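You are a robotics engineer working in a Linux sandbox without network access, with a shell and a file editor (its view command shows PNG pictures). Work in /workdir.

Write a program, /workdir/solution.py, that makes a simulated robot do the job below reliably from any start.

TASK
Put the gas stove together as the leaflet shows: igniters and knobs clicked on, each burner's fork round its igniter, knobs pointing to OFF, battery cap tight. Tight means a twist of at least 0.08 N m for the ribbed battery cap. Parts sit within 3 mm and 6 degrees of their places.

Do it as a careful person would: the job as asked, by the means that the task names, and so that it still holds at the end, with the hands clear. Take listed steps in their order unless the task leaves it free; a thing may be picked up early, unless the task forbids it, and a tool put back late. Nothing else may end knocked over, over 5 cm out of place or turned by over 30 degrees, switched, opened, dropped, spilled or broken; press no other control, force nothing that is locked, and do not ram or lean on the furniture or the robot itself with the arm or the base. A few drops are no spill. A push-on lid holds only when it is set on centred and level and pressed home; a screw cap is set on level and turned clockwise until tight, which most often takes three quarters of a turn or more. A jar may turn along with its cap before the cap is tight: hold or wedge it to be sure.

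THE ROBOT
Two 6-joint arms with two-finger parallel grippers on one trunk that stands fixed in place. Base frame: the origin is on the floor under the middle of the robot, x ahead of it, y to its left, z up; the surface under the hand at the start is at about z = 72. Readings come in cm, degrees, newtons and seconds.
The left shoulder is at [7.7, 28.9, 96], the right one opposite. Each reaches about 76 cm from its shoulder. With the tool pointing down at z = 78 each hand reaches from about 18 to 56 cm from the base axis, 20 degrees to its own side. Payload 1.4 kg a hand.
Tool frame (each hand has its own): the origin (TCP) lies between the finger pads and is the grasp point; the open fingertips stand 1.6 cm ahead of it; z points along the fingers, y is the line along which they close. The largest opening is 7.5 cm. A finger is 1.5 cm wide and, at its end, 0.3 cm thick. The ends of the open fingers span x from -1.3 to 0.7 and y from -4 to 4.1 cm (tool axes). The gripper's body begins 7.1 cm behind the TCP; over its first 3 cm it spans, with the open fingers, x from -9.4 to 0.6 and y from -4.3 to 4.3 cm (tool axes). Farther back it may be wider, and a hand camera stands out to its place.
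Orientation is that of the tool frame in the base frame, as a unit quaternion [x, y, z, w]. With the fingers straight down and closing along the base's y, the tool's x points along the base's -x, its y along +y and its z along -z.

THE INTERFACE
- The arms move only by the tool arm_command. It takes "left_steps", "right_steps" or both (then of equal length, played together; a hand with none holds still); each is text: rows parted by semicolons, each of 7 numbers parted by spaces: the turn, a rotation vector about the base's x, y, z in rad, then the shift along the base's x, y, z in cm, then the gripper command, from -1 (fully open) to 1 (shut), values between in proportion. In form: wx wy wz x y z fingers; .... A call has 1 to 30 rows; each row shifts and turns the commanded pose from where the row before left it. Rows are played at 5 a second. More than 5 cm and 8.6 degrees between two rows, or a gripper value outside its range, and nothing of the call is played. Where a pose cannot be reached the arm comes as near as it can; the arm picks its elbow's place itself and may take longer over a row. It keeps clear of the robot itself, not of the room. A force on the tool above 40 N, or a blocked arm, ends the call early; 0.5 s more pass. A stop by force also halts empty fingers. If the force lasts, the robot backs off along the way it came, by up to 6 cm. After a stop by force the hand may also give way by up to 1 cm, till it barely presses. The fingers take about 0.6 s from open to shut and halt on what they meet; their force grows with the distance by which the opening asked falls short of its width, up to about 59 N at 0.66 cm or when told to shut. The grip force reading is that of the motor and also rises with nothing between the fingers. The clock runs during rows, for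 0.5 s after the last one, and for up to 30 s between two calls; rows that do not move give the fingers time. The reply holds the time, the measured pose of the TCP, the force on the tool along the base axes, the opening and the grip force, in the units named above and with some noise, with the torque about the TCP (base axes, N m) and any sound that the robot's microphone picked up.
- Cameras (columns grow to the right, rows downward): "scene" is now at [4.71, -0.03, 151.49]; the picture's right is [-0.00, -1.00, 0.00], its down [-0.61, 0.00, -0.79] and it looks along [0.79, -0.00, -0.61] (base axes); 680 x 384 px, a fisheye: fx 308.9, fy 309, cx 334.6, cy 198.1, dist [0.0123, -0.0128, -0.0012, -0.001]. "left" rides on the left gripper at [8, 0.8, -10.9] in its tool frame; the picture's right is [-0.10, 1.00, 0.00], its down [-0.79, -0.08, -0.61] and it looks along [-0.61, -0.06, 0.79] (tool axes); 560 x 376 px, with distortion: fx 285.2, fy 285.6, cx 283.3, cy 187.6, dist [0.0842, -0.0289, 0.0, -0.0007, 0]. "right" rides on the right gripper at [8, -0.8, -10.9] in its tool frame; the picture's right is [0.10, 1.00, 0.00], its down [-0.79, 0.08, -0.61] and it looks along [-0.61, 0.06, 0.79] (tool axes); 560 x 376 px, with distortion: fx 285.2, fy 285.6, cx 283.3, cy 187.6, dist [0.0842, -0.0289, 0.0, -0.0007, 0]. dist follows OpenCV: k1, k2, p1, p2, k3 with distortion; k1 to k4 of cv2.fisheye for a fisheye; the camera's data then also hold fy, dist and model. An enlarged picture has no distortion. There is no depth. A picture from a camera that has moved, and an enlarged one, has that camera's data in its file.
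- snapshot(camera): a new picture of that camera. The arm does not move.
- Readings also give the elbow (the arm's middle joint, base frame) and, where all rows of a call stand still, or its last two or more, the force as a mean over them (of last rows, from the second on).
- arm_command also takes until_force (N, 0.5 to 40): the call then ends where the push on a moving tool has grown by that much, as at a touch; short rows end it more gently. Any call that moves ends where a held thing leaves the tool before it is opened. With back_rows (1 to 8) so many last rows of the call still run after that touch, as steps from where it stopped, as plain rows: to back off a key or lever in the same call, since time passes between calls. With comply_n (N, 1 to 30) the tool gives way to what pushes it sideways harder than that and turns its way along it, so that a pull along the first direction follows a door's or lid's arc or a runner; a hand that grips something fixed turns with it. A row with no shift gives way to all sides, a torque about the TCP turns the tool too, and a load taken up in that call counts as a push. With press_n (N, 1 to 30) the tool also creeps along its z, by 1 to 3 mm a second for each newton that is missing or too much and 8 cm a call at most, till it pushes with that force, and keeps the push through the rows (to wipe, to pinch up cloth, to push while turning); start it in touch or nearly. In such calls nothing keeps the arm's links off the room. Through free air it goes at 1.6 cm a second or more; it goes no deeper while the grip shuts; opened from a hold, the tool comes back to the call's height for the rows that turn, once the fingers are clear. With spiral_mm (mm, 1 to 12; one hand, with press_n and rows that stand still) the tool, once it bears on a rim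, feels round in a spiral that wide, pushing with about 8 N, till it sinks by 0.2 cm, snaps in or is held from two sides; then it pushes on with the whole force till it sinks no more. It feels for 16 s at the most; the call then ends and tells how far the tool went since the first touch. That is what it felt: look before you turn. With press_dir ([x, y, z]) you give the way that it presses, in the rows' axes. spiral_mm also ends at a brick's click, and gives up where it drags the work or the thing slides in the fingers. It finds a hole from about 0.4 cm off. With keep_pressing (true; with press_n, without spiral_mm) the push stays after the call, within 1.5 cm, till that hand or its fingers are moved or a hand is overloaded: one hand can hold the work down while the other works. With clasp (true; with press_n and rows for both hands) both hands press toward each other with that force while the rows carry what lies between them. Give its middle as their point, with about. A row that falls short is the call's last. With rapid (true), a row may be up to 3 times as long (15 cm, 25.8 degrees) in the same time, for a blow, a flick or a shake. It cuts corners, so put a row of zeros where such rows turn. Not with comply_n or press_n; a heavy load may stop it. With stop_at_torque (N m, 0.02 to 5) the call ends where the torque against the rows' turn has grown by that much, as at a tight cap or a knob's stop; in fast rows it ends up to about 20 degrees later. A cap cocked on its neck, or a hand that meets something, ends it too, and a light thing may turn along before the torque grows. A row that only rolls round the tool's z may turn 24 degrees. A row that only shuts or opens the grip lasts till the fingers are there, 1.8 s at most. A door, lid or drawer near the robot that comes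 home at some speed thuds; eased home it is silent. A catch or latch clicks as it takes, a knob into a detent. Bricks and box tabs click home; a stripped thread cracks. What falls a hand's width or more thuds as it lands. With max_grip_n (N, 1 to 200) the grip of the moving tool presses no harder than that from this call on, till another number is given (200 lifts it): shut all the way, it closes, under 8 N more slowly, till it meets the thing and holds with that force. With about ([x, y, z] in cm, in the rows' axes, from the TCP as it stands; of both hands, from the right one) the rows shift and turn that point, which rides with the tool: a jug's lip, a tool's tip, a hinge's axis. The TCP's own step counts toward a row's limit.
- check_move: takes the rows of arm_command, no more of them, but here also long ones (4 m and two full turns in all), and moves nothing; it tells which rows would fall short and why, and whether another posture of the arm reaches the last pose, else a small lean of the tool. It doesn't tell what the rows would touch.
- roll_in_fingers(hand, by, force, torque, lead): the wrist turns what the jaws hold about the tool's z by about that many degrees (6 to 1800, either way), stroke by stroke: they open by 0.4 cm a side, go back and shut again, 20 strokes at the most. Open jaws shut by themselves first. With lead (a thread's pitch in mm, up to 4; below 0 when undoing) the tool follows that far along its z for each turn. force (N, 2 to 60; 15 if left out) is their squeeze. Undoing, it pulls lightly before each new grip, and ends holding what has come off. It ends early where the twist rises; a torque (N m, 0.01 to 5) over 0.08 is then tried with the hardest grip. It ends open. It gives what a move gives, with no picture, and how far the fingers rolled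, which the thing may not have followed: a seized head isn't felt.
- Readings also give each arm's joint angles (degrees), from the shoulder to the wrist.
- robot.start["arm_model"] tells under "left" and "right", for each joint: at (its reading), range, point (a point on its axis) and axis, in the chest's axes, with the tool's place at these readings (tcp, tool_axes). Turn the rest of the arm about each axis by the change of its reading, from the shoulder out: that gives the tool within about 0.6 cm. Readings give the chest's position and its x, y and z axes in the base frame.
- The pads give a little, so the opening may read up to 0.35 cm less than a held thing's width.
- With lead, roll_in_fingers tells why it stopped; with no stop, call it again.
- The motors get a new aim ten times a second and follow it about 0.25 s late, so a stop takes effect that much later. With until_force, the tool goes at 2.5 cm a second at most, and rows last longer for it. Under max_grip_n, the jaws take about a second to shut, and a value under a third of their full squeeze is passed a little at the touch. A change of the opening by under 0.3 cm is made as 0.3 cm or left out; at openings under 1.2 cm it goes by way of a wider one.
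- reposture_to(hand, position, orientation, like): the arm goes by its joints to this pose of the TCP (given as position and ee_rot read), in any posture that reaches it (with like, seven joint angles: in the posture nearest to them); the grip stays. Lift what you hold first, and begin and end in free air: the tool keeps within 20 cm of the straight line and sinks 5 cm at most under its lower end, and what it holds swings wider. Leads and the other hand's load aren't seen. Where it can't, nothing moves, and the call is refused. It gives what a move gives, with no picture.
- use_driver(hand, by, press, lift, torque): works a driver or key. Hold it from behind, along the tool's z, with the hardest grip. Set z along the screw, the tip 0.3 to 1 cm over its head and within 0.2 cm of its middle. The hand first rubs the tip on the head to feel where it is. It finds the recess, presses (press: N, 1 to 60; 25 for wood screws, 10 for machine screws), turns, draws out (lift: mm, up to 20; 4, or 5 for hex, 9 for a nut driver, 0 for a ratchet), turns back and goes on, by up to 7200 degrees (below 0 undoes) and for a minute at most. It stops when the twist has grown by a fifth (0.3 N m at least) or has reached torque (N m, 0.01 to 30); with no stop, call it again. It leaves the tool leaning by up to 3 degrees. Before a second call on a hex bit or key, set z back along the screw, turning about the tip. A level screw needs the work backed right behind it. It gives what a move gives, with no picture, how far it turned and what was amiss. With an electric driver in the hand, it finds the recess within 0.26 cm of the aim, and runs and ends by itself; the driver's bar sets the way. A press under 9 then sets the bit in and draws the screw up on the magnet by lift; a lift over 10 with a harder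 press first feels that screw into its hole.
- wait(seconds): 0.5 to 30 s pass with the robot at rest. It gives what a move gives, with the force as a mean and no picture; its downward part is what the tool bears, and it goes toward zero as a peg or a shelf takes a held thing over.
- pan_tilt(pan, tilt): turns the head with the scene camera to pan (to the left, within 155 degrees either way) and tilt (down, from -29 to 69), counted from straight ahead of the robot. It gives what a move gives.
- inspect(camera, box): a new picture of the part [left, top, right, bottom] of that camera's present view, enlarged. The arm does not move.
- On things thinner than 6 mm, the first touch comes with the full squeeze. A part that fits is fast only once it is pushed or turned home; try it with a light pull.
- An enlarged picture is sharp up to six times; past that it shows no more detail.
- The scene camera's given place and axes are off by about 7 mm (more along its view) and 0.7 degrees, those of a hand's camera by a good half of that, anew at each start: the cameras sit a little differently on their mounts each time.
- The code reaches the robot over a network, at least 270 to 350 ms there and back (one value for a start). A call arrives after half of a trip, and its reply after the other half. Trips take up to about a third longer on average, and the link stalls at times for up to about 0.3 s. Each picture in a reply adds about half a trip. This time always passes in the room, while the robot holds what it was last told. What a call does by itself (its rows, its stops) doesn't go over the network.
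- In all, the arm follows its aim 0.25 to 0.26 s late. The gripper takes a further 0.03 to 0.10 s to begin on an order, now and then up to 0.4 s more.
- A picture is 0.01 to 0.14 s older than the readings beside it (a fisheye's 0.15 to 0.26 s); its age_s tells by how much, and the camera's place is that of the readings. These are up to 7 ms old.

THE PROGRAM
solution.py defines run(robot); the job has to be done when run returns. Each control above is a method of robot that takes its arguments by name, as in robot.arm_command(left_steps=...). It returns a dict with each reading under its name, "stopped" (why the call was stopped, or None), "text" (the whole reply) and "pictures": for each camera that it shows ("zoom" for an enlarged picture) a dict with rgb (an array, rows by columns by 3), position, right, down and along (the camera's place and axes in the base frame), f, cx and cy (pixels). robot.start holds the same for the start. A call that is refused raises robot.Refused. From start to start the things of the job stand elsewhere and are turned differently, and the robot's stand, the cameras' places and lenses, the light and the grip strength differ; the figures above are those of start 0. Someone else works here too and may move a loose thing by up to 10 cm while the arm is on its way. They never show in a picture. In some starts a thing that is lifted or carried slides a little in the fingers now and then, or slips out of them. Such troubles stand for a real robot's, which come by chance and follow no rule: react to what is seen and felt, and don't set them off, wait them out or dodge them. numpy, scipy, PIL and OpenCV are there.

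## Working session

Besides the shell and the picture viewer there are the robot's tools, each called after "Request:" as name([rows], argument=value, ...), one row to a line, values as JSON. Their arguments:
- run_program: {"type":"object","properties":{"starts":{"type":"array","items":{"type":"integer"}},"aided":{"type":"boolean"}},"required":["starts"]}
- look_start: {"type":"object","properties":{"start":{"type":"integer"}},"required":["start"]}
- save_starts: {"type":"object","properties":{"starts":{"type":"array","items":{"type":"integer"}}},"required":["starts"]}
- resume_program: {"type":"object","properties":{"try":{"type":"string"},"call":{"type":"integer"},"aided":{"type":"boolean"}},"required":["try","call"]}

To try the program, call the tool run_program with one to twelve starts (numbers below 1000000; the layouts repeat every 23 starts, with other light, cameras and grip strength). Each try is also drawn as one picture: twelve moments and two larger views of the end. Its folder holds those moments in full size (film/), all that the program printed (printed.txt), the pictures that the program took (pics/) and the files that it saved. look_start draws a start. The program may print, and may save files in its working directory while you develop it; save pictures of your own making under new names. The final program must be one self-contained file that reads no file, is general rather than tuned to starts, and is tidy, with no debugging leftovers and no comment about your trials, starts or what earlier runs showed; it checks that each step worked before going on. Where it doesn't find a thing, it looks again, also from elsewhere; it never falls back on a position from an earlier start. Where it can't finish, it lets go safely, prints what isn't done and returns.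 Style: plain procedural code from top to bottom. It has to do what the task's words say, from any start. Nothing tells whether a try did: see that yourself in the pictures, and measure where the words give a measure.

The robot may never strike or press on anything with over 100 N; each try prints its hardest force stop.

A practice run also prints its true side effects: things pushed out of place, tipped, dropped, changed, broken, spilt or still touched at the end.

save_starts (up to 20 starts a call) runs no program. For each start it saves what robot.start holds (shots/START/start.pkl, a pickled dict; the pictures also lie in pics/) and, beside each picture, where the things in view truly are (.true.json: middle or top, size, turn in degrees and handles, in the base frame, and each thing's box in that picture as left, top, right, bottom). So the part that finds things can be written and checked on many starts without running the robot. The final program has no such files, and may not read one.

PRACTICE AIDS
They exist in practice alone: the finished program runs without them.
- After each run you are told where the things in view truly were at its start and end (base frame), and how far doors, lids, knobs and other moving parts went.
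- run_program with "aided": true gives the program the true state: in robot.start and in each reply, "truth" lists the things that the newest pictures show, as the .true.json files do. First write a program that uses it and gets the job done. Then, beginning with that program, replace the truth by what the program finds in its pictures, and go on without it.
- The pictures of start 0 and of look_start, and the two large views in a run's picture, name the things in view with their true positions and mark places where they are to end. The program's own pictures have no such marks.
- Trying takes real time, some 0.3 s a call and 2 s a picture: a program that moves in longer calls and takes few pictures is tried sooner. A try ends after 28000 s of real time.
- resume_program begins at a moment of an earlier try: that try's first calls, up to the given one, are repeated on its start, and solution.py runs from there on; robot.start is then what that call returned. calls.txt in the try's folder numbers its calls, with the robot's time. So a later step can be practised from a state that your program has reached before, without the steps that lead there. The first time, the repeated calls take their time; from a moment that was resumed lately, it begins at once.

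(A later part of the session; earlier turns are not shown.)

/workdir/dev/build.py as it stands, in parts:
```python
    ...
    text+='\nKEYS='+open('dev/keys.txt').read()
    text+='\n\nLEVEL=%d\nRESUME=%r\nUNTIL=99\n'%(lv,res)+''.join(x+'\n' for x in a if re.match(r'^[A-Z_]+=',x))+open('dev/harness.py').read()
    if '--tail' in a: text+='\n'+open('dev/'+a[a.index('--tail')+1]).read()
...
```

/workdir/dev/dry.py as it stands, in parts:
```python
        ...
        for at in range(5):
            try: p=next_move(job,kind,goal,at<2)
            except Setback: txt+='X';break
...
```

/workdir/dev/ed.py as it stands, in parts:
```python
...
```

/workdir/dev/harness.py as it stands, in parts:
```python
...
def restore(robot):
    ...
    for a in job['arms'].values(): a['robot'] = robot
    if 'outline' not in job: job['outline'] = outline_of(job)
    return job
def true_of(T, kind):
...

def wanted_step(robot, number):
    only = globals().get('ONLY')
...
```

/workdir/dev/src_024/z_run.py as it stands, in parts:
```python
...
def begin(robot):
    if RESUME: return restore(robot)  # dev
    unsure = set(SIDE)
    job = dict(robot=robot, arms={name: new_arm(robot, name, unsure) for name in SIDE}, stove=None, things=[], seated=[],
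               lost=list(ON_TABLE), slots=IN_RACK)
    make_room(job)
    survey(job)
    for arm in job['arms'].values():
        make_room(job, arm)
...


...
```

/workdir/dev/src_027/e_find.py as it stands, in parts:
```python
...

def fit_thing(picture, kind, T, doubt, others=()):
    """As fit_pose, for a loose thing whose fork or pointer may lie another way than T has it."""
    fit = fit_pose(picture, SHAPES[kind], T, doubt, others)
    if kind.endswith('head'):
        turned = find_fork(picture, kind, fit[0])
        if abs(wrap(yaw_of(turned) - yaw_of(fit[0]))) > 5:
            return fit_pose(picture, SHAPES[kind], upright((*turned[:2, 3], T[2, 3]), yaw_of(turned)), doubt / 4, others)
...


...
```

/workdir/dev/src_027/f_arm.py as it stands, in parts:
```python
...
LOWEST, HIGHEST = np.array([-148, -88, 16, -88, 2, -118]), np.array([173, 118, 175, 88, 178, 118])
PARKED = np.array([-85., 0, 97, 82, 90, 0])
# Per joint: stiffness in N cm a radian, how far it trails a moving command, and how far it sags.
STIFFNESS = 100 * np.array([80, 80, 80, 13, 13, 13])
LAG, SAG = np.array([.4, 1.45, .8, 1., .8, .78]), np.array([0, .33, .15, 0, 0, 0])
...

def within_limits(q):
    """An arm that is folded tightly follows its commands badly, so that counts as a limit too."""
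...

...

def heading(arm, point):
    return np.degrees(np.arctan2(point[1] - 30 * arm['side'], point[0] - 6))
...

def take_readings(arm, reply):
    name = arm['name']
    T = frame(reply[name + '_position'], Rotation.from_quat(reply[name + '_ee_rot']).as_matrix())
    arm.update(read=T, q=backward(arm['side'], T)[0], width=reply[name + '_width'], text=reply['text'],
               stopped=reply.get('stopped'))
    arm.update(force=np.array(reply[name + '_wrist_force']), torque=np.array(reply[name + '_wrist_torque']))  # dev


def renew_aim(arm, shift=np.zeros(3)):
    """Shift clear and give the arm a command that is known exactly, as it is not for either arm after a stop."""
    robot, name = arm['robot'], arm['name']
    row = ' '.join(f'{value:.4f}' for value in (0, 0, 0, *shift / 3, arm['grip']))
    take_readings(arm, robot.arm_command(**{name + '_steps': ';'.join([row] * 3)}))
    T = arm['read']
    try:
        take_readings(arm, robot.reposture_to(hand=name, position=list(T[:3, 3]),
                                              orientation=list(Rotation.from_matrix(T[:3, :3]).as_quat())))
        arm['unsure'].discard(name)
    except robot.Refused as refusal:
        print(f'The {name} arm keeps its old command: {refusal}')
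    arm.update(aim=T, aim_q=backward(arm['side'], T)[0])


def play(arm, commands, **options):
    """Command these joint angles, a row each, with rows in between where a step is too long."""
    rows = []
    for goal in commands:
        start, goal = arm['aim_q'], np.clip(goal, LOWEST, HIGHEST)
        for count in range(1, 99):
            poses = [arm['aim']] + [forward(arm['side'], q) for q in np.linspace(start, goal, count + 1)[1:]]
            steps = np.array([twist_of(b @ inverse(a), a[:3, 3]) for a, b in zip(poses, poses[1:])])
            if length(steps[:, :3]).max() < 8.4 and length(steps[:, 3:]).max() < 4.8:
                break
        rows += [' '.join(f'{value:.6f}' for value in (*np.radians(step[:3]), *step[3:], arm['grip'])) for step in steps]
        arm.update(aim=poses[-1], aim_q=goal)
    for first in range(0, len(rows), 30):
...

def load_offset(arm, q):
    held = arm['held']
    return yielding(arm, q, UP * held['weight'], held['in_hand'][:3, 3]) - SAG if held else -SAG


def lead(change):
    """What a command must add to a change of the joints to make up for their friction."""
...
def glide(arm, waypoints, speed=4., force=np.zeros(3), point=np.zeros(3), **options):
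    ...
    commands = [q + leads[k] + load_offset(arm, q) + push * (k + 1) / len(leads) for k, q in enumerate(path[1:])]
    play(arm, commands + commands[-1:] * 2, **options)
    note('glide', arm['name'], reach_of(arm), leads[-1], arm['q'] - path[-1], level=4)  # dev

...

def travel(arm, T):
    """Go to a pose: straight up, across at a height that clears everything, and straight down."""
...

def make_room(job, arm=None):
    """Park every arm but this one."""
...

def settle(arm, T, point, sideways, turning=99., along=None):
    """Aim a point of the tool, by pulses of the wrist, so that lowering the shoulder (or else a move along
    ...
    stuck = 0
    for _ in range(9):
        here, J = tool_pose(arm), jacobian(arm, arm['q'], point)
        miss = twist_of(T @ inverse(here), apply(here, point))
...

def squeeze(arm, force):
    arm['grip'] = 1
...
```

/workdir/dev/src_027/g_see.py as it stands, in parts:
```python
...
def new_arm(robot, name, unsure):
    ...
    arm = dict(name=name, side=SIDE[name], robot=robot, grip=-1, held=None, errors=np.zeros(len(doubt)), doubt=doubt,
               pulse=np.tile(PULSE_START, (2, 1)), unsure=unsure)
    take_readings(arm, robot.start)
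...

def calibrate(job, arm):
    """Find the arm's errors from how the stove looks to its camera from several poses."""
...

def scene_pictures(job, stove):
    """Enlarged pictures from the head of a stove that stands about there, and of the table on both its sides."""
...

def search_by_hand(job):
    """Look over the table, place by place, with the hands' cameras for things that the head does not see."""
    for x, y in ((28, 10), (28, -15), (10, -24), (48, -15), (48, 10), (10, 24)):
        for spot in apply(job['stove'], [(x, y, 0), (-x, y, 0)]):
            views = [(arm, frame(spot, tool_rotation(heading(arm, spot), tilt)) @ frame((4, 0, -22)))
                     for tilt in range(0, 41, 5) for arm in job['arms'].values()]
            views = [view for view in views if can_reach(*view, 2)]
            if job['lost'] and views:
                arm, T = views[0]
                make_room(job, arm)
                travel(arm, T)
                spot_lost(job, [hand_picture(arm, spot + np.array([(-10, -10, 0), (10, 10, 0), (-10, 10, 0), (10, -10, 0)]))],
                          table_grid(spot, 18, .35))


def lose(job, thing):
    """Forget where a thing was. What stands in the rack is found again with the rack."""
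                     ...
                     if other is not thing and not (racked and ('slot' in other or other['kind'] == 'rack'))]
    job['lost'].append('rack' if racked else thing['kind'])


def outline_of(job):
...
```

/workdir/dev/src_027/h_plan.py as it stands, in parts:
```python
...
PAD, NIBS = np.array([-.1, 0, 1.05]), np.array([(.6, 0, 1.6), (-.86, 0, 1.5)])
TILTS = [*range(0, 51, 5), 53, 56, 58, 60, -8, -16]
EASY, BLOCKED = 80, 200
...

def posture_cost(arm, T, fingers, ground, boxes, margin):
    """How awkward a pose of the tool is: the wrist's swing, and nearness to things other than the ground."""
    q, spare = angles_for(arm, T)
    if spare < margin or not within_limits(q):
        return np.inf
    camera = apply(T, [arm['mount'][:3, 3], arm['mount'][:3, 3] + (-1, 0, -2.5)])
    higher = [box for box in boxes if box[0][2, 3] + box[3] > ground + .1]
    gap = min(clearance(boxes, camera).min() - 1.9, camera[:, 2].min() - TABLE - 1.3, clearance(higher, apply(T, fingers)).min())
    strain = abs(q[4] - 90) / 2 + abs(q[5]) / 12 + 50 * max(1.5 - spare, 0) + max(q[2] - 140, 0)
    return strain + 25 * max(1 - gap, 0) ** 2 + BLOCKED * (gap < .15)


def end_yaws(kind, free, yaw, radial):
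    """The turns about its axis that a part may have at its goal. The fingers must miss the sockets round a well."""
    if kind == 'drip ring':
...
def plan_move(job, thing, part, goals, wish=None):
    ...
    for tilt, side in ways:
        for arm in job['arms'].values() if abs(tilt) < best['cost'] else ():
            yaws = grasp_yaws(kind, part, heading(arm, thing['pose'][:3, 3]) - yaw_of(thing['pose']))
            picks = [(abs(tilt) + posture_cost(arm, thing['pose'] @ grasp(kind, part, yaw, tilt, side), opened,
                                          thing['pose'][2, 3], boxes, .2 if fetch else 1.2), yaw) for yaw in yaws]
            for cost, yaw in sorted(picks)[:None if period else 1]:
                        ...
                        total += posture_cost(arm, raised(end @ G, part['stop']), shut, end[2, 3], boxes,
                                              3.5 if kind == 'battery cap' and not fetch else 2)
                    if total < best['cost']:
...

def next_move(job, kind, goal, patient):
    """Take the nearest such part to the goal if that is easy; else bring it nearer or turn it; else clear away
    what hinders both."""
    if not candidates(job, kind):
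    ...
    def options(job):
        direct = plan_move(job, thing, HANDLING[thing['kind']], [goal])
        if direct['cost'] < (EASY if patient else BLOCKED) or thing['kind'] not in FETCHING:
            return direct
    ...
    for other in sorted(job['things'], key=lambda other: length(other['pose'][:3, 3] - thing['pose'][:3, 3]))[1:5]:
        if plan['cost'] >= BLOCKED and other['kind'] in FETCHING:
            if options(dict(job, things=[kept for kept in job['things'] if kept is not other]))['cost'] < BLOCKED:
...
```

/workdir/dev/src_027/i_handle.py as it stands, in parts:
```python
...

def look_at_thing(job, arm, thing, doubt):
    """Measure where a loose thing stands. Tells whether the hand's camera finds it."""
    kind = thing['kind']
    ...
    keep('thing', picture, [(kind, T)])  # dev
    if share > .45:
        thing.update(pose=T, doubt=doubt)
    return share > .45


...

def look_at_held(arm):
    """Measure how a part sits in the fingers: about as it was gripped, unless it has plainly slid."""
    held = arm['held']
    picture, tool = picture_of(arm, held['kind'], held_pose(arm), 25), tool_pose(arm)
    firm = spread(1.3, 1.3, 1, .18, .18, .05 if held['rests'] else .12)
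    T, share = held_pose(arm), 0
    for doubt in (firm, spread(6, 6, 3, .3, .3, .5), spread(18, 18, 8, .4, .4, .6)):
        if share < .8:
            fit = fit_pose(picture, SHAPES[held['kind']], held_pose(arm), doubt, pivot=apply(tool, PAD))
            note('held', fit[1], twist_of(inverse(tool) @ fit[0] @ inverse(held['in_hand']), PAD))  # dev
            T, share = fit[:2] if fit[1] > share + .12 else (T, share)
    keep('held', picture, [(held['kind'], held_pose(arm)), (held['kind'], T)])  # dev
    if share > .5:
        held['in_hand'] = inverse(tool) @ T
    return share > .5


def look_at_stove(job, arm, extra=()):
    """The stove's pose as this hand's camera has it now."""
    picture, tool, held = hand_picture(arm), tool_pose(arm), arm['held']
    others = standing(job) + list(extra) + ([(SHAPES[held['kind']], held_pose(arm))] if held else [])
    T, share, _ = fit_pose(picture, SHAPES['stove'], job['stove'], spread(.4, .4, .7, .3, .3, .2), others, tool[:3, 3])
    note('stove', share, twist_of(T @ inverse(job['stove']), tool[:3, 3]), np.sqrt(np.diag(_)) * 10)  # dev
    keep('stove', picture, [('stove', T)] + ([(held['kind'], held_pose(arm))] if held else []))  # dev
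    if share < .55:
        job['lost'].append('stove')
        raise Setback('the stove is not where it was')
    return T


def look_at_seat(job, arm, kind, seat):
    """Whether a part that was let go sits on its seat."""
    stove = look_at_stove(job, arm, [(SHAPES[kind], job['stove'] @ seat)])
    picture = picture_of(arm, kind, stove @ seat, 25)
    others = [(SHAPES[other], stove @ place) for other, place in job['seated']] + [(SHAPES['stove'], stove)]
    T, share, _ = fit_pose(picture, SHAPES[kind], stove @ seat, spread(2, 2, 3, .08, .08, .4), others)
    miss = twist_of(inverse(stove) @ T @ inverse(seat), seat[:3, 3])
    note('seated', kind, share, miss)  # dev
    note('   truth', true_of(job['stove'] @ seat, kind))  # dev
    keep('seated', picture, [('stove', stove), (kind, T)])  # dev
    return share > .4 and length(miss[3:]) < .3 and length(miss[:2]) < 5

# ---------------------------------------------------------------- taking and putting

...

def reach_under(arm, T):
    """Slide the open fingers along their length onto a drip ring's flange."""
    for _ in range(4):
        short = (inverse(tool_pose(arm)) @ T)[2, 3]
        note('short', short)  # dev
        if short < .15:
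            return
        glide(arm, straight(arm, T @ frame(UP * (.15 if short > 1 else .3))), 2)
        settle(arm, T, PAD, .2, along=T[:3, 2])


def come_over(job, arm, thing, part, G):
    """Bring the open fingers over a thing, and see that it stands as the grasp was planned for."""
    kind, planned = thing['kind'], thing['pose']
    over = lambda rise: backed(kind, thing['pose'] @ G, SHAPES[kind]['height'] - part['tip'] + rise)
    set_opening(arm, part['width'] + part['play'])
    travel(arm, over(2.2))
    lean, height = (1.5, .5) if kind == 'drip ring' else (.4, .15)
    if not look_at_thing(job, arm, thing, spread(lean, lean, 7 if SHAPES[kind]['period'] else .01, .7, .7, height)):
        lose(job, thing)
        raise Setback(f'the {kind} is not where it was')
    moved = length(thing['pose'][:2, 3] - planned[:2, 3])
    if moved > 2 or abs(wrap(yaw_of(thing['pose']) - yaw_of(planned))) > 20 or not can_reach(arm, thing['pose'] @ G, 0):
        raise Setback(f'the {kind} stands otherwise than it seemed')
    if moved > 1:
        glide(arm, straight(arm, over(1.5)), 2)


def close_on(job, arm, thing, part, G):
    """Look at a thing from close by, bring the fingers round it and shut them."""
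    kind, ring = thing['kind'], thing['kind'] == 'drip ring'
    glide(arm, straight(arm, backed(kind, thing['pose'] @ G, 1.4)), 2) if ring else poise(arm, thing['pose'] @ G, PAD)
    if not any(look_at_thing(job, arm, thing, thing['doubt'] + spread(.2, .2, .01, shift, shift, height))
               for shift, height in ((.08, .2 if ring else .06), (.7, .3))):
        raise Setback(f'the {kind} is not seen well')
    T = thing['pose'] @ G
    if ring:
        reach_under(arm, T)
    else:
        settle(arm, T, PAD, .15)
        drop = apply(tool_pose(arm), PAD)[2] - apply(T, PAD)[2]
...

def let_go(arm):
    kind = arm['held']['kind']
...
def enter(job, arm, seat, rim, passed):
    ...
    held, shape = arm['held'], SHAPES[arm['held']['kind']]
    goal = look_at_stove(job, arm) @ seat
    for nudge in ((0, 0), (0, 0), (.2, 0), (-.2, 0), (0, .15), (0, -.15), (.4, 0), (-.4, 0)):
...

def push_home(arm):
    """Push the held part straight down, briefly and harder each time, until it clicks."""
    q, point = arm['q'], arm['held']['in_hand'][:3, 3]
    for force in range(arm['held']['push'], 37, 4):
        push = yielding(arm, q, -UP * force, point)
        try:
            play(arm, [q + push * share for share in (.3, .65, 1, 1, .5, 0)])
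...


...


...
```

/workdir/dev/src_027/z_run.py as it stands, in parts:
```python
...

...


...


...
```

```bash
cd /workdir/dev; python - <<'E'
from ed import *
# ---- finding
sub('e','''def fit_thing(picture, kind, T, doubt, others=()):
    """As fit_pose, for a loose thing whose fork or pointer may lie another way than T has it."""
    fit = fit_pose(picture, SHAPES[kind], T, doubt, others)
    if kind.endswith('head'):
        turned = find_fork(picture, kind, fit[0])
''','''def find_prongs(picture, T):
    """A pan support's pose, turned so that its prongs lie on black."""
    prongs = [(x * a, y * a, 4.5) for a in np.linspace(1.8, 4.8, 9) for x in (-1, 1) for y in (-1, 1)]
    return max((T @ upright((0, 0, 0), yaw) for yaw in sorted(range(-45, 45, 3), key=abs)),
               key=lambda pose: share_of(picture, 'black', apply(pose, prongs)))


def fit_thing(picture, kind, T, doubt, others=()):
    """As fit_pose, for a loose thing whose fork, prongs or pointer may lie another way than T has it."""
    fit = fit_pose(picture, SHAPES[kind], T, doubt, others)
    if kind.endswith(('head', 'support')):
        turned = find_fork(picture, kind, fit[0]) if kind.endswith('head') else find_prongs(picture, fit[0])
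''')
# ---- arms
sub('f','''PARKED = np.array([-85., 0, 97, 82, 90, 0])
''','''PARKED = np.array([-85., 0, 97, 82, 90, 0])
PLATFORM = np.array([16.3, 41.5, 89.3])
''')
between('f','def within_limits(q):','def heading(','''def clear_of_body(T):
    """Whether the gripper and its camera keep the distance that the robot wants from its own platform and shoulders."""
    points = np.abs(apply(T, [(8, 0, -10.9), (7, 0, -13.4), (-4.4, 0, -7), (-4.4, 0, -13), (-4.4, 0, -19)]))
    gaps = length(np.maximum(points - PLATFORM, 0)) - (3, 3, 8.3, 8.3, 8.3)
    return gaps.min() > 0 and length(points[:, :2] - (6, 30)).min() > 9.5


def feasible(arm, q):
    """An arm that is folded tightly follows its commands badly, so that counts as a limit too."""
    return (q > LOWEST + 4).all() and (q < HIGHEST - 4).all() and q[2] < 154 and clear_of_body(forward(arm['side'], q))


def can_reach(arm, T, margin):
    q, spare = angles_for(arm, T)
    return spare > margin and feasible(arm, q)


''')
between('f','def take_readings(','def play(','''def take_readings(arm, reply):
    name = arm['name']
    T = frame(reply[name + '_position'], Rotation.from_quat(reply[name + '_ee_rot']).as_matrix())
    arm.update(read=T, q=backward(arm['side'], T)[0], width=reply[name + '_width'], stopped=reply.get('stopped'))
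    if arm['held'] and 'snap' in str(reply.get('heard')):
        arm['held']['clicked'] = True
    arm.update(force=np.array(reply[name + '_wrist_force']), torque=np.array(reply[name + '_wrist_torque']))  # dev


def load_offset(arm, q):
    held = arm['held']
    return yielding(arm, q, UP * held['weight'], held['in_hand'][:3, 3]) - SAG if held else -SAG


def bearing(arm):
    """The command that keeps the arm and its load where they are."""
    return forward(arm['side'], arm['q'] + load_offset(arm, arm['q']))


def renew_aim(arm, shift=np.zeros(3)):
    """Shift clear and give the arm a command that is known exactly, as it is not for either arm after a stop."""
    robot, name, shift = arm['robot'], arm['name'], shift + (bearing(arm) - arm['read'])[:3, 3]
    row = ' '.join(f'{value:.4f}' for value in (0, 0, 0, *shift / 4, arm['grip']))
    take_readings(arm, robot.arm_command(**{name + '_steps': ';'.join([row] * 4)}))
    T = bearing(arm)
    try:
        take_readings(arm, robot.reposture_to(hand=name, position=list(T[:3, 3]),
                                              orientation=list(Rotation.from_matrix(T[:3, :3]).as_quat())))
        arm['unsure'].discard(name)
    except robot.Refused as refusal:
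        print(f'The {name} arm keeps its old command: {refusal}')
    arm.update(aim=T, aim_q=backward(arm['side'], T)[0])


''')
sub('f','''def load_offset(arm, q):
    held = arm['held']
    return yielding(arm, q, UP * held['weight'], held['in_hand'][:3, 3]) - SAG if held else -SAG


def lead(''','def lead(')
sub('f','''    play(arm, commands + commands[-1:] * 2, **options)
''','''    # An arm that rests far from its command counts as blocked, so under a heavy load the lead is taken off in time.
    far = length((forward(arm['side'], commands[-1]) - forward(arm['side'], path[-1]))[:3, 3]) > 6
    play(arm, commands + [commands[-1], commands[-1] - far * leads[-1]], **options)
''')
between('f','def travel(arm, T):','def make_room(','''def follow(arm, way):
    """Glide along a way and see that the arm arrives. Where it had to give way, its command is no longer known."""
    glide(arm, way)
    if np.abs(arm['q'] - way[-1]).max() > 4.5:
        note('ASTRAY', arm['q'] - way[-1], level=0)  # dev
        renew_aim(arm)
        glide(arm, way[-1:])
    if length((arm['read'] - forward(arm['side'], way[-1]))[:3, 3]) > 3:
        raise Setback(f"the {arm['name']} arm does not get where it is sent")


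def travel(arm, T):
    """Go to a pose: straight up, across at a height that clears everything, and straight down."""
    if arm['name'] in arm['unsure']:
        renew_aim(arm)
    here = tool_pose(arm)
    level = TABLE + TOP + 8.5 + (max(arm['held']['depth'], 1.6) if arm['held'] else 1.6)
    if length(T[:2, 3] - here[:2, 3]) < 2.5 and length(turn_of(T[:3, :3] @ here[:3, :3].T)) < 12:
        return follow(arm, straight(arm, T))
    up, down = ([raised(pose, rise) for rise in np.arange(0, max(level - pose[2, 3], 0) + 2.5, 3)] for pose in (here, T))
    across = level_way(arm, up[-1], down[-1]) if arm['held'] else []
    follow(arm, [drawn_in(arm, pose) for pose in up[1:]] + across + [drawn_in(arm, pose) for pose in down[::-1]])


def park(arm):
    if np.abs(arm['q'] - PARKED).max() > 10:
        if arm['name'] in arm['unsure']:
            renew_aim(arm)
        here = tool_pose(arm)
        way = [drawn_in(arm, raised(here, rise)) for rise in np.arange(3, TABLE + 20 - here[2, 3], 3)]
        follow(arm, way + [np.r_[(2 * arm['q'][0] + PARKED[0]) / 3, PARKED[1:]], PARKED])


''')
sub('f','def settle(arm, T, point, sideways, turning=99., along=None):','def settle(arm, T, point, sideways, turning=99., along=None, pulses=9):')
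sub('f','    for _ in range(9):\n        here, J','    for _ in range(pulses):\n        here, J')
sub('f','''def squeeze(arm, force):''','''def rise_clear(arm):
    """After a setback, take the hand up from where it is. Empty fingers open a little and draw back first."""
    if not arm['held']:
        set_opening(arm, max(arm['width'] + 1.2, 3.75 * (1 - arm['grip'])))
        renew_aim(arm)
        renew_aim(arm, -2.5 * arm['read'][:3, 2])
    renew_aim(arm, UP * 4)


def squeeze(arm, force):''')
# ---- looking
sub('g',"pulse=np.tile(PULSE_START, (2, 1)), unsure=unsure)","pulse=np.tile(PULSE_START, (2, 1)), unsure=unsure, views=0)")
between('g','def calibrate(job, arm):','def scene_pictures(','''def view_from(job, arm, T):
    """A picture from the hand at this pose, or None if it does not get there."""
    try:
        make_room(job, arm)
        travel(arm, T)
        return hand_picture(arm)
    except Setback as trouble:
        print(f'Setback: {trouble}')
        note('SETBACK', trouble, level=0)  # dev
        rise_clear(arm)


def standing(job):
    """The shapes and poses of the parts that are already on the stove."""
    return [(SHAPES[kind], job['stove'] @ seat) for kind, seat in job['seated']]


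def calibrate(job, arm):
    """Find the arm's errors from how the stove looks to its camera from several poses."""
    side = arm['side']
    for x, y, z, tilt, swing in ((14, -16, 19, 15, 0), (12, -6, 16, 35, 0), (3, -12, 15, 25, -15), (18, -13, 14, 5, -25),
                                 (8, -18, 13, 40, 20), (12, -2, 13, 35, 0)):
        point = apply(job['stove'], (-side * x, y, z))
        poses = [frame(point, tool_rotation(heading(arm, point) + side * swing, tilt + more))
                 for more in (*range(0, 56 - tilt, 5), -10, -20, -30)]
        poses = [T for T in poses if can_reach(arm, T, 2)]
        picture = poses and view_from(job, arm, poses[0])
        if not picture:
            continue
        pivot = tool_pose(arm)[:3, 3]
        H = np.array([twist_of(tool_pose(arm, errors=arm['errors'] + change) @ inverse(tool_pose(arm)), pivot)
                      for change in -.01 * np.eye(len(arm['errors']))]).T * 100
        doubt = H @ arm['doubt'] @ H.T + spread(.12, .12, .15, .08, .08, .05)
        T, share, left = fit_pose(picture, SHAPES['stove'], job['stove'], doubt, standing(job), pivot)
        note('calibrate', share, twist_of(T @ inverse(job['stove']), pivot))  # dev
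        keep('calibrate', picture, [('stove', T)])  # dev
        if share > .6:
            gain = arm['doubt'] @ H.T @ np.linalg.inv(doubt)
            arm['errors'] = arm['errors'] + gain @ twist_of(T @ inverse(job['stove']), pivot)
            arm['doubt'] = arm['doubt'] - gain @ (doubt - left) @ gain.T
            arm['views'] += 1
    note('errors', arm['errors'])  # dev


def ready_arms(job):
    return [arm for arm in job['arms'].values() if arm['views'] > 1]


''')
between('g','def search_by_hand(job):','def lose(job','''def search_by_hand(job):
    """Look over the table, place by place, with the hands' cameras for things that the head does not see."""
    for x, y in ((30, 6), (-30, 6), (-30, -20), (-6, -22), (20, -22), (45, -15), (-48, -10)):
        spot = apply(job['stove'], (x, y, 0))
        views = [(abs(tilt - 10) + abs(swing) + length(spot[:2] - (6, 30 * arm['side'])) / 2, arm,
                  frame(spot, tool_rotation(heading(arm, spot) + swing, tilt)) @ frame((4, 0, -22)))
                 for tilt in range(-30, 41, 10) for swing in (0, -40, 40) for arm in ready_arms(job) if job['lost']]
        views = [(cost, arm, T) for cost, arm, T in views if (T @ arm['mount'])[0, 3] > PLATFORM[0] and can_reach(arm, T, 2)]
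        picture = views and view_from(job, *min(views, key=lambda view: view[0])[1:])
        if picture:
            spot_lost(job, [picture], table_grid(spot, 28, .4))


''')
sub('g','''    job['lost'].append('rack' if racked else thing['kind'])
''','''    job['lost'].append('rack' if racked else thing['kind'])
    job['stale'] = True
''')
# ---- planning
sub('h','TILTS = [*range(0, 51, 5), 53, 56, 58, 60, -8, -16]','TILTS = [*range(0, 46, 5), 48, 51, 54, 56, 58, 60, -8, -16, -24, -30, -35]')
between('h','def posture_cost(','def end_yaws(','''def posture_cost(arm, T, fingers, ground, boxes, margin):
    """How awkward a pose of the tool is: the wrist's swing, an arm with less than the margin to spare,
    and nearness to things other than the ground."""
    q, spare = angles_for(arm, T)
    if spare < margin - 1.2 or not feasible(arm, q):
        return np.inf
    camera = apply(T, [arm['mount'][:3, 3], arm['mount'][:3, 3] + (-1, 0, -2.5)])
    higher = [box for box in boxes if box[0][2, 3] + box[3] > ground + .1]
    gap = min(clearance(boxes, camera).min() - 1.9, camera[:, 2].min() - TABLE - 1.3, clearance(higher, apply(T, fingers)).min())
    strain = abs(q[4] - 90) / 2 + abs(q[5]) / 12 + 30 * max(margin - spare, 0) + max(q[2] - 140, 0)
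    return strain + 25 * max(1 - gap, 0) ** 2 + BLOCKED * (gap < .15)


''')
sub('h',"for arm in job['arms'].values() if abs(tilt) < best['cost'] else ():","for arm in ready_arms(job) if abs(tilt) < best['cost'] else ():")
sub('h','''            picks = [(abs(tilt) + posture_cost(arm, thing['pose'] @ grasp(kind, part, yaw, tilt, side), opened,
                                          thing['pose'][2, 3], boxes, .2 if fetch else 1.2), yaw) for yaw in yaws]''','''            picks = [(abs(tilt) + posture_cost(arm, thing['pose'] @ grasp(kind, part, yaw, tilt, side), opened,
                                               thing['pose'][2, 3], boxes, 1.4 if fetch else 2), yaw) for yaw in yaws]''')
sub('h',"3.5 if kind == 'battery cap' and not fetch else 2)","4 if kind == 'battery cap' and not fetch else 2.2)")
sub('h','''def next_move(job, kind, goal, patient):
    """Take the nearest such part to the goal if that is easy; else bring it nearer or turn it; else clear away
    what hinders both."""''','''def next_move(job, kind, goal, detours):
    """Take the nearest such part to the goal if that is easy, or if there have been enough detours;
    else bring it nearer or turn it; else clear away what hinders both."""''')
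sub('h',"if direct['cost'] < (EASY if patient else BLOCKED) or","if direct['cost'] < (EASY if detours < 2 else BLOCKED if detours < 4 else np.inf) or")
sub('h',"if plan['cost'] >= BLOCKED and other['kind'] in FETCHING:","if plan['cost'] >= BLOCKED and other['kind'] in FETCHING and detours < 4:")
E
sed -i 's/next_move(job,kind,goal,at<2)/next_move(job,kind,goal,at)/; s/errors=a\[.errors.\]\*0)/errors=a["errors"]*0,views=6)/' dry.py
python - <<'E'
import pickle,json,glob,numpy as np,sys
sys.path.insert(0,'/workdir/dev')
from lib import *
g=load('a','b','c');L=pickle.load(open('/workdir/dev/layouts.pkl','rb'))
up=g['upright'];fr=g['frame']
for s in L: print(s,sorted(set(g['ON_TABLE'])-{t['kind'] for t in L[s][1]}),len(L[s][1]))
print([(t['kind'],t['pose'][:2,3].round(1).tolist(),round(g['yaw_of'](t['pose']))) for t in L[10][1]])
E
```

```text
0 [] 21
1 [] 21
2 [] 21
3 [] 21
4 [] 21
5 [] 21
6 [] 21
7 [] 20
8 [] 21
10 [] 21
[('pan support', [47.0, 86.2], -10), ('pan support', [46.8, -3.9], 41), ('small flame ring', [30.3, 10.0], 8), ('small burner head', [45.3, 9.8], -80), ('bezel', [21.8, 59.1], -4), ('small burner cap', [22.5, 13.5], 4), ('large burner head', [45.3, 70.4], -94), ('battery cap', [62.6, 2.9], -1), ('knob', [57.3, 64.9], -102), ('rack', [21.0, 41.5], -89), ('mixer tube', [20.8, 51.5], -89), ('igniter', [20.9, 46.5], -89), ('battery', [21.0, 41.5], -89), ('igniter', [21.1, 36.5], -89), ('mixer tube', [21.2, 31.5], -89), ('drip ring', [24.4, 82.8], -90), ('large flame ring', [33.5, 66.8], -90), ('large burner cap', [24.3, 67.8], -90), ('drip ring', [25.3, -8.4], -90), ('bezel', [20.3, 24.0], -90), ('knob', [56.0, 7.0], -90)]
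```

```bash
cd /workdir/dev; python - <<'E'
from ed import *
sub('i','''def look_at_thing(job, arm, thing, doubt):
    """Measure where a loose thing stands. Tells whether the hand's camera finds it."""''','''def look_at_thing(job, arm, thing, doubt, least=.45):
    """Measure where a loose thing stands. Tells whether the hand's camera confirms at least that share of it."""''')
sub('i','''    if share > .45:
        thing.update(pose=T, doubt=doubt)
    return share > .45
''','''    if share > least:
        thing.update(pose=T, doubt=doubt)
    return share > least
''')
between('i','def look_at_held(arm):','# ---------------------------------------------------------------- taking','''def look_at_held(arm):
    """Measure how a part sits in the fingers: about as it was gripped, unless it has plainly slid between the pads."""
    held, expected = arm['held'], held_pose(arm)
    picture, tool = picture_of(arm, held['kind'], expected, 25), tool_pose(arm)
    firm, axes = spread(1.3, 1.3, 1, .18, .18, .05 if held['rests'] else .12), np.kron(np.eye(2), tool[:3, :3])
    expected, T, share = held_pose(arm), None, 0
    for swing, slide in ((0, 0), (6, .3), (18, .4)):
        if share < .8:
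            doubt = firm + axes @ spread(swing / 6, swing, swing / 6, slide, 0, slide) @ axes.T
            pose, confirmed, _ = fit_pose(picture, SHAPES[held['kind']], expected, doubt, pivot=apply(tool, PAD))
            note('held', confirmed, twist_of(inverse(tool) @ pose @ inverse(held['in_hand']), PAD))  # dev
            if confirmed > share + .12 + swing / 200 and length(twist_of(pose @ inverse(expected), apply(tool, PAD))[3:]) < 1.2:
                T, share = pose, confirmed
    keep('held', picture, [(held['kind'], expected), (held['kind'], expected if T is None else T)])  # dev
    if share > .45:
        held['in_hand'] = inverse(tool) @ T
    return share > .45


def look_at_stove(job, arm, extra=()):
    """The stove's pose as this hand's camera has it now, or None if it is not there."""
    picture, tool, held = hand_picture(arm), tool_pose(arm), arm['held']
    others = standing(job) + list(extra) + ([(SHAPES[held['kind']], held_pose(arm))] if held else [])
    T, share, _ = fit_pose(picture, SHAPES['stove'], job['stove'], spread(.4, .4, .7, .3, .3, .2), others, tool[:3, 3])
    note('stove', share, twist_of(T @ inverse(job['stove']), tool[:3, 3]), np.sqrt(np.diag(_)) * 10)  # dev
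    keep('stove', picture, [('stove', T)] + ([(held['kind'], held_pose(arm))] if held else []))  # dev
    return T if share > .42 else None


def seat_pose(job, arm, seat):
    stove = look_at_stove(job, arm)
    if stove is None:
        job['stale'] = True
        raise Setback('the stove is not where it was')
    return stove @ seat


def look_at_seat(job, arm, kind, seat):
    """Whether a part that was let go sits on its seat."""
    stove = look_at_stove(job, arm, [(SHAPES[kind], job['stove'] @ seat)])
    stove = job['stove'] if stove is None else stove
    picture = picture_of(arm, kind, stove @ seat, 25)
    others = [(SHAPES[other], stove @ place) for other, place in job['seated']] + [(SHAPES['stove'], stove)]
    T, share, _ = fit_pose(picture, SHAPES[kind], stove @ seat, spread(2, 2, 3, .08, .08, .4), others)
    miss = twist_of(inverse(stove) @ T @ inverse(seat), seat[:3, 3])
    note('seated', kind, share, miss)  # dev
    note('   truth', true_of(job['stove'] @ seat, kind))  # dev
    keep('seated', picture, [('stove', stove), (kind, T)])  # dev
    return share > .4 and length(miss[3:]) < .35 and length(miss[:2]) < 5


''')
sub('i','''    held, expected = arm['held'], held_pose(arm)
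    picture, tool = picture_of(arm, held['kind'], expected, 25), tool_pose(arm)
''','''    held = arm['held']
    picture, tool = picture_of(arm, held['kind'], held_pose(arm), 25), tool_pose(arm)
''')
between('i','def reach_under(arm, T):','def let_go(arm):','''def reach_under(arm, T):
    """Slide the open fingers along their length onto a drip ring's flange."""
    for _ in range(3):
        short = (inverse(tool_pose(arm)) @ T)[2, 3]
        note('short', short)  # dev
        if short < .15:
            return
        glide(arm, straight(arm, T @ frame(UP * (.15 if short > 1 else .3))), 2)
        settle(arm, T, PAD, .2, along=T[:3, 2], pulses=4)


def come_down(arm, T, rests=False):
    """Bring the open fingers the last bit of the way, from just above a pose."""
    settle(arm, T, PAD, .15)
    drop = apply(tool_pose(arm), PAD)[2] - apply(T, PAD)[2]
    if rests:
        touch_down(arm, drop, PAD)
    elif drop > .25:
        lower_by_shoulder(arm, drop, PAD, .7)


def come_over(job, plan):
    """Bring the open fingers over the plan's thing. Tells whether it stands as the plan has it."""
    arm, thing, part, G = (plan[key] for key in ('arm', 'thing', 'part', 'grasp'))
    kind, planned, slack = thing['kind'], thing['pose'], 3 if 'doubt' in thing else 1
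    make_room(job, arm)
    set_opening(arm, part['width'] + part['play'])
    travel(arm, backed(kind, planned @ G, SHAPES[kind]['height'] - part['tip'] + 2.2))
    lean, height = (1.2, .3) if kind == 'drip ring' else (.4, .15)
    if not any(look_at_thing(job, arm, thing, spread(lean, lean, yaw if SHAPES[kind]['period'] else .01, shift, shift, height), least)
               for yaw, shift, least in ((7, .7, .45), (20, 1.6, .6))):
        lose(job, thing)
        raise Setback(f'the {kind} is not where it was')
    return (length(thing['pose'][:2, 3] - planned[:2, 3]) < .8 * slack and can_reach(arm, thing['pose'] @ G, 0)
            and abs(wrap(yaw_of(thing['pose']) - yaw_of(planned))) < 4 * slack)


def close_on(job, arm, thing, part, G):
    """Look at a thing from close by, bring the fingers round it and shut them."""
    kind, ring = thing['kind'], thing['kind'] == 'drip ring'
    glide(arm, straight(arm, backed(kind, thing['pose'] @ G, 1.4)), 2) if ring else poise(arm, thing['pose'] @ G, PAD)
    if not any(look_at_thing(job, arm, thing, thing['doubt'] + spread(.2, .2, .01, shift, shift, height))
               for shift, height in ((.08, .15 if ring else .06), (.7, .3))):
        raise Setback(f'the {kind} is not seen well')
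    T = thing['pose'] @ G
    reach_under(arm, T) if ring else come_down(arm, T, part['rests'])
    note('down', twist_of(tool_pose(arm) @ inverse(T), T[:3, 3]), arm['force'])  # dev
    if length(apply(tool_pose(arm), PAD) - apply(T, PAD)) > .9:
        raise Setback(f'the fingers do not get round the {kind}')
    squeeze(arm, part['grip'])


def take(job, plan):
    """Grip the plan's thing and lift it. A drip ring that feels thick is held by a corner only, and is taken farther round."""
    arm, thing, part, G = (plan[key] for key in ('arm', 'thing', 'part', 'grasp'))
    kind = thing['kind']
    close_on(job, arm, thing, part, G)
    if kind == 'drip ring' and arm['width'] > .715:
        note('thick', arm['width'])  # dev
        open_to(arm, part['width'] + part['play'])
        glide(arm, straight(arm, backed(kind, tool_pose(arm), 2)), 2)
        fingers, boxes = finger_points(part['width'] + part['play'], True), obstacles(job, thing)
        thing['pose'] = min((thing['pose'] @ upright((0, 0, 0), yaw) for yaw in (11, -11)),
                            key=lambda T: posture_cost(arm, T @ G, fingers, T[2, 3], boxes, 1.5))
        close_on(job, arm, thing, part, G)
    gap = apply(tool_pose(arm), NIBS)[:, 2].min() - thing['pose'][2, 3] - part['tip']
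    in_hand = inverse(tool_pose(arm)) @ raised(thing['pose'], gap * part['rests'])
    note('gripped', arm['width'], twist_of(in_hand @ G, PAD), 'gap', gap)  # dev
    in_hand[1, 3] -= apply(in_hand, apply(G, PAD))[1]
    if not holds(arm, part):
        raise Setback(f'the {kind} is not in the fingers')
    arm['held'] = dict(part, kind=kind, thing=thing, in_hand=in_hand, gripped=in_hand, depth=G[2, 3], clicked=False)
    job['things'] = [other for other in job['things'] if other is not thing]
    job['slots'] = [slot for slot in job['slots'] if slot != thing.get('slot')]
    glide(arm, straight(arm, raised(tool_pose(arm), 3)), 1.5)


''')
sub('i',"goal = look_at_stove(job, arm) @ seat","goal = seat_pose(job, arm, seat)",2)
between('i','def push_home(arm):',None,'''def push_home(arm):
    """Push the held part straight down, briefly and harder each time, until it has clicked."""
    held, q = arm['held'], arm['q']
    for force in range(held['push'], 33, 4):
        if not held['clicked']:
            push = yielding(arm, q, -UP * force, held['in_hand'][:3, 3])
            try:
                play(arm, [q + push * share for share in (.3, .65, 1, 1, .5, 0)])
            except Setback:
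                break
            report(arm, DEV['goal'], f'pushed {force}', True)  # dev
    if not held['clicked']:
        raise Setback(f"the {held['kind']} does not click")


def stroke_poses(job, arm):
    """The poses, by their turn from the present one, through which the hand can turn the held cap clockwise."""
    axis, start, boxes = held_pose(arm)[:3, 3], tool_pose(arm), obstacles(job)
    radial, fingers = wrap(heading(arm, axis) - yaw_of(start) - 180), finger_points(5, False)
    poses = {yaw: twist(np.r_[0, 0, yaw, 0, 0, 0], axis) @ start for yaw in radial + np.arange(80, -81, -8)}
    runs = [{}]
    for yaw, T in poses.items():
        if posture_cost(arm, raised(T, -.8), fingers, TABLE + TOP + 2, boxes, 2.6) < BLOCKED:
            runs[-1][yaw] = T
        else:
            runs.append({})
    return max(runs, key=len)


def screw_home(job, arm):
    """Turn the held cap clockwise, stroke by stroke, until it meets a twist well over the one asked,
    and meets a harder one early in the next stroke."""
    held, poses, torque = arm['held'], stroke_poses(job, arm), .12
    stroke = [T for yaw, T in poses.items() if yaw < -5]
    for _ in range(40 if len(poses) > 3 else 0):
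        start = None
        try:
            if not arm['held']:
                first, *stroke = [raised(T, -.8) for T in poses.values()]
                if arm['name'] in arm['unsure']:
                    renew_aim(arm)
                glide(arm, straight(arm, first), 7)
                come_down(arm, first)
                note('regrip', twist_of(tool_pose(arm) @ inverse(first), apply(first, PAD)))  # dev
                squeeze(arm, held['grip'])
                arm['held'] = held
            if stroke and holds(arm, held):
                start = tool_pose(arm)
                glide(arm, [angles_for(arm, T)[0] for T in stroke], 7, -UP * 2, PAD, stop_at_torque=torque)
                torque = .12
        except Setback as trouble:
            if 'torque' in str(trouble) and start is not None:
                note('turned', wrap(yaw_of(start) - yaw_of(tool_pose(arm))), torque)  # dev
                if torque > .12 and abs(wrap(yaw_of(start) - yaw_of(tool_pose(arm)))) < 40:
                    return
                torque = .18
        note('stroke', _, len(stroke), torque, 'lag', twist_of(tool_pose(arm) @ inverse(stroke[-1] if stroke else tool_pose(arm)), tool_pose(arm)[:3, 3]), arm['torque'], arm['force'], arm['width'])  # dev
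        open_to(arm, 5)
    raise Setback('the battery cap does not get tight')


def put(job, arm, seat):
    """Bring the held part to its seat, fasten it and let go. Tells whether it sits right; one that does not
    and only lies on its seat is gripped again."""
    held, kind = arm['held'], arm['held']['kind']
    travel(arm, raised(job['stove'] @ seat, held['hover']) @ inverse(held['in_hand']))
    seen, slid = look_at_held(arm), length(turn_of(held['in_hand'][:3, :3] @ held['gripped'][:3, :3].T))
    if 'slot' not in held['thing'] and not (seen and slid < 10 and can_reach(arm, job['stove'] @ seat @ inverse(held['in_hand']), .5)):
        set_down(job, arm, held['thing']['pose'])
        raise Setback(f'the {kind} has slid in the fingers')
    for rim, passed in held['rims']:
        goal = enter(job, arm, seat, rim, passed)
    DEV['goal'] = goal  # dev
    drop = height_over(arm, goal) - held['stop']
    if drop > .5:
        glide(arm, straight(arm, raised(tool_pose(arm), -drop)), .7, -UP * 2, held['in_hand'][:3, 3])
        report(arm, goal, 'lowered', True)  # dev
    if held['push']:
        push_home(arm)
    if kind == 'battery cap':
        screw_home(job, arm)
    released = tool_pose(arm)
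    let_go(arm)
    if look_at_seat(job, arm, kind, seat):
        return True
    glide(arm, [drawn_in(arm, raised(tool_pose(arm), 5))])
    seated = look_at_seat(job, arm, kind, seat)
    if seated or held['push'] or kind in ('drip ring', 'battery cap'):
        return seated
    set_opening(arm, held['width'] + held['play'])
    poise(arm, released, PAD)
    come_down(arm, released)
    squeeze(arm, held['grip'])
    arm['held'] = held
    raise Setback(f'the {kind} does not sit right')
''')
between('z','def look_again(job):',None,'''def look_again(job):
    """Find what has gone from its place: with the head, and then from elsewhere with the hands."""
    job['stale'] = False
    make_room(job)
    survey(job)
    if not any(arm['held'] for arm in job['arms'].values()):
        search_by_hand(job)


def back_off(job, arm):
    """Rise clear after a setback. A part that has slipped out is first looked for where it was taken."""
    held = arm['held']
    if held and not holds(arm, held):
        job['things'].append(held['thing'])
        job['slots'] += [held['thing']['slot']] if 'slot' in held['thing'] else []
        arm['held'] = None
    rise_clear(arm)


def fit_part(job, kind, side):
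    """Bring a part to its seat, by way of other places if need be, and try again after a setback.
    Tells whether it sits there."""
    plan, detours, searches = None, 0, 0
    for _ in range(14):
        try:
            holding = plan and plan['arm']['held']
            if job['stale'] or not (holding or candidates(job, kind)):
                searches += 1
                if searches > 3:
                    break
                look_again(job)
            if not holding:
                plan = None
                plan = next_move(job, kind, job['stove'] @ seat_of(kind, side), detours)
                if not come_over(job, plan):
                    continue
                take(job, plan)
            if plan['fetch']:
                set_down(job, plan['arm'], job['stove'] @ plan['end'])
                detours += 1
                checkpoint(job, 'fetched')  # dev
                continue
            DEV['seat'] = plan['end']  # dev
            seated = put(job, plan['arm'], plan['end'])
            job['seated'] += [(kind, plan['end'])] * int(seated)
            return seated
        except Setback as trouble:
            print(f'Setback: {trouble}')
            note('SETBACK', trouble, level=0)  # dev
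            if plan:
                keep('setback', hand_picture(plan['arm']), [])  # dev
                back_off(job, plan['arm'])
            if DEV['n'] > 1700: break  # dev
    return False


def begin(job):
    """Find the stove and the parts, and calibrate both arms."""
    make_room(job)
    survey(job)
    for arm in job['arms'].values():
        calibrate(job, arm)
    search_by_hand(job)
    job['outline'] = outline_of(job)


def stand_down(job):
    """Put down whatever is still held, and take the hands clear."""
    for arm in job['arms'].values():
        for _ in range(3):
            try:
                if arm['held']:
                    set_down(job, arm, arm['held']['thing']['pose'])
                park(arm)
                break
            except Setback as trouble:
                print(f'Setback: {trouble}')
                back_off(job, arm)


def run(robot):
    robot = Proxy(robot)  # dev
    if RESUME: job = restore(robot)  # dev
    unsure = set(SIDE)
    job = dict(robot=robot, arms={name: new_arm(robot, name, unsure) for name in SIDE}, stove=None, things=[],
               seated=[], lost=list(ON_TABLE), slots=list(IN_RACK), stale=False)
    try:
        begin(job)
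        for kind, side in steps():
            if not wanted_step(job, kind, side): continue  # dev
            if not fit_part(job, kind, side):
                break
    except (Setback, robot.Refused) as trouble:
        print(f'Stopped: {trouble}')
    checkpoint(job, 'end')  # dev
    stand_down(job)
    for kind, side in steps()[len(job['seated']):]:
        print(f"Not done: the {kind} {('in the middle', 'on the right', 'on the left')[side]}")
''')
sub('z','''    if RESUME: job = restore(robot)  # dev
    unsure = set(SIDE)
    job = dict(robot=robot, arms={name: new_arm(robot, name, unsure) for name in SIDE}, stove=None, things=[],
               seated=[], lost=list(ON_TABLE), slots=list(IN_RACK), stale=False)
    try:
''','''    unsure = set(SIDE)
    job = dict(robot=robot, arms={name: new_arm(robot, name, unsure) for name in SIDE}, stove=None, things=[],
               seated=[], lost=list(ON_TABLE), slots=list(IN_RACK), stale=False)
    if RESUME: job = restore(robot)  # dev
    try:
''')
between('harness.py','def wanted_step(',None,'''def wanted_step(job, kind, side):
    robot, number, only = job['robot'], steps().index((kind, side)), globals().get('ONLY')
    if isinstance(only, dict): only = only.get(KEYS.get(round(robot.start['left_position'][1] + robot.start['right_position'][0], 2)))
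    if number < job.get('step', 0) or number > UNTIL or number in globals().get('SKIP', ()) or (only is not None and number not in only): return False
    job['step'] = number; checkpoint(job, f'{number} {kind} {side}')
    return True
if RESUME:
    new_arm = lambda *a: None
    begin = lambda job: None
''') if False else None
s=open('harness.py').read();i=s.index('def wanted_step(')
open('harness.py','w').write(s[:i]+'''def wanted_step(job, kind, side):
    robot, number, only = job['robot'], steps().index((kind, side)), globals().get('ONLY')
    if isinstance(only, dict): only = only.get(KEYS.get(round(robot.start['left_position'][1] + robot.start['right_position'][0], 2)))
    if number < job.get('step', 0) or number > UNTIL or number in globals().get('SKIP', ()) or (only is not None and number not in only): return False
    job['step'] = number; checkpoint(job, f'{number} {kind} {side}')
    return True
if RESUME:
    new_arm = lambda *a: None
    begin = lambda job: None
''')
sub('harness.py',"    if 'outline' not in job: job['outline'] = outline_of(job)\n","    job.setdefault('stale', False)\n    for a in job['arms'].values(): a.setdefault('views', 6)\n")
E
cd ..; python dev/build.py --level 0; python dev/build.py --final; cd dev; (python dry.py 0,1,2,3,4 > /tmp/d1.txt &  python dry.py 10,5,6,8,7 > /tmp/d2.txt; wait); cat /tmp/d1.txt /tmp/d2.txt
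```

```text
built 1771 lines
unused {'reach_of', 'run'}
built 1658 lines
0 12 stove 61,6 0:l25/25 1:r40/40 2:l30/32 3:r45/45 4:l52/37 5:r52/37 6:l30/34 7:r45/71 8:l35/35 9:r45/45 10:l35/46 11:l51/70 12:l5/11 13:r20/20 14:l20/20 15:l40/66@-16,-10,6>l10/16 16:r35/55@16,-9,6>r20/31 17:r58/79(sp1.2)@-5,-10,6>l20/34 18:l30/46 19:r45/75
1 12 stove 63,4 0:l30/30 1:r35/39 2:l40/44 3:r45/46 4:l52/40 5:r52/35 6:l40/54 7:r45/72 8:l40/40 9:r45/45 10:l40/65 11:r45/58 12:l15/18 13:r20/20 14:l20/20 15:l30/61@-16,-10,6>l15/20 16:r51/106(sp0.6)@16,-10,6>r20/32 17:r35/39 18:l40/63 19:r40/66
2 11 stove 57,21 0:l10/10 1:l20/20 2:l20/20 3:l30/30 4:l52/32 5:l52/38 6:l20/30 7:l45/72 8:l20/20 9:l30/30 10:l20/20 11:l30/30 12:l0/1 13:l0/4 14:l0/0 15:l45/88@-29,-11,0>l0/2 16:r30/65@27,-10,0>l30/57 17:pan r0/12@45,-10,0>r58/95(sp0.8)@-5,-9,6>l0/4 18:l45/73 19:l48/64
3 10 stove 56,4 0:l15/18 1:r25/25 2:l25/25 3:r30/30 4:l52/39 5:r52/35 6:l25/28 7:r30/42 8:l25/25 9:r30/30 10:l25/25 11:r30/41 12:l10/12 13:r0/5 14:l10/10 15:l45/73@-16,-9,6>l0/2 16:r35/74@16,-9,6>r5/10 17:r58/88@-5,-9,6>l15/23 18:l25/46 19:r25/43
4 13 stove 62,7 0:l25/26 1:r40/40 2:l35/35 3:r45/48 4:l52/41 5:r52/36 6:l40/74 7:r45/76 8:l35/39 9:r45/51 10:l35/45 11:l51/51 12:l15/15 13:r20/20 14:l15/15 15:l45/66@-28,-9,0>l10/14 16:r35/73@28,-13,0>r25/38 17:r56/66@-5,-9,6>l20/32 18:l35/60 19:r40/65
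10 8 stove 42,39 0:l0/3 1:l24/255 2:l0/0 3:l24/267 4:l52/38 5:r52/40 6:l20/31 7:l0/20 8:l0/0 9:l0/0 10:l0/0 11:l8/10 12:l0/0 13:l30/480 14:l0/12 15:l35/69@-16,-10,6>l0/6 16:l20/29 17:l35/57 18:l48/67 19:l10/23
5 15 stove 61,4 0:l25/25 1:r35/35 2:l35/35 3:r40/40 4:l52/37 5:r52/35 6:l35/65 7:r20/52@5,-10,6>r40/69 8:l35/35 9:r40/40 10:l35/44 11:r40/65 12:l10/10 13:r15/15 14:l20/20 15:l51/103@-16,-10,6>l10/15 16:r51/118@16,-10,6>r15/24 17:pan r10/34(sp1.2)@40,-12,0>r56/64@-5,-9,6>r30/31 18:l35/61 19:r35/61
6 13 stove 61,5 0:l30/30 1:r35/35 2:l35/35 3:r40/43 4:l52/41 5:r52/37 6:l10/61(sp0.9)@-16,-10,6>l35/45 7:r40/53 8:l35/37 9:r40/40 10:l35/53 11:r40/45 12:l10/10 13:r20/20 14:l20/20 15:l35/54@-16,-10,6>l10/13 16:r35/74@16,-10,6>r20/33 17:r58/104(sp0.6)@-5,-10,6>l20/32 18:l35/57 19:r35/57
8 11 stove 57,8 0:l15/15 1:r30/31 2:l20/20 3:r40/40 4:l52/38 5:r52/35 6:l20/24 7:r40/63 8:l25/25 9:r40/40 10:l25/31 11:l45/45 12:l10/12 13:r15/15 14:l5/10 15:l45/71@-28,1,0>l10/14 16:r30/60@16,-9,6>r15/24 17:r58/75@-5,-10,6>l10/21 18:l25/44 19:r35/57
7 9 stove 58,3 0:l20/20 1:r25/25 2:l30/30 3:r30/30 4:l52/37 5:r52/33 6:l30/42 7:r30/40 8:l30/30 9:r35/35 10:l30/33 11:l48/48 12:l0/4 13:r10/14 14:l15/15 15:l35/54@-16,-9,6>l5/9 16:X 17:r51/56@-5,-10,6>r25/25 18:l40/63 19:r30/41
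```

```bash
cd /workdir; cat > dev/e9.py <<'E'
def run(robot):
    robot = Proxy(robot); unsure=set(SIDE)
    arms={name: new_arm(robot, name, unsure) for name in SIDE}
    job=dict(arms=arms); make_room(job); arm=arms['right']
    robot.pan_tilt(pan=-25,tilt=45)
    for k,q in enumerate(([0,0,90,20,90,90],[0,0,90,20,90,0],[0,0,90,20,90,-90])):
        glide(arm,[np.array(q,float)])
        wide=read_picture(robot.snapshot(camera='scene')['pictures']['scene'])
        box=box_around(wide,apply(arm['read'],[(9,0,-12),(-10,0,-12),(0,0,2),(0,0,-18)]),15)
        p=read_picture(robot.inspect(camera='scene',box=box)['pictures']['zoom'])
        p['tool']=arm['read'];keep('side',p,[])
E
python dev/build.py --tail e9.py
```

```text
built 1783 lines
```

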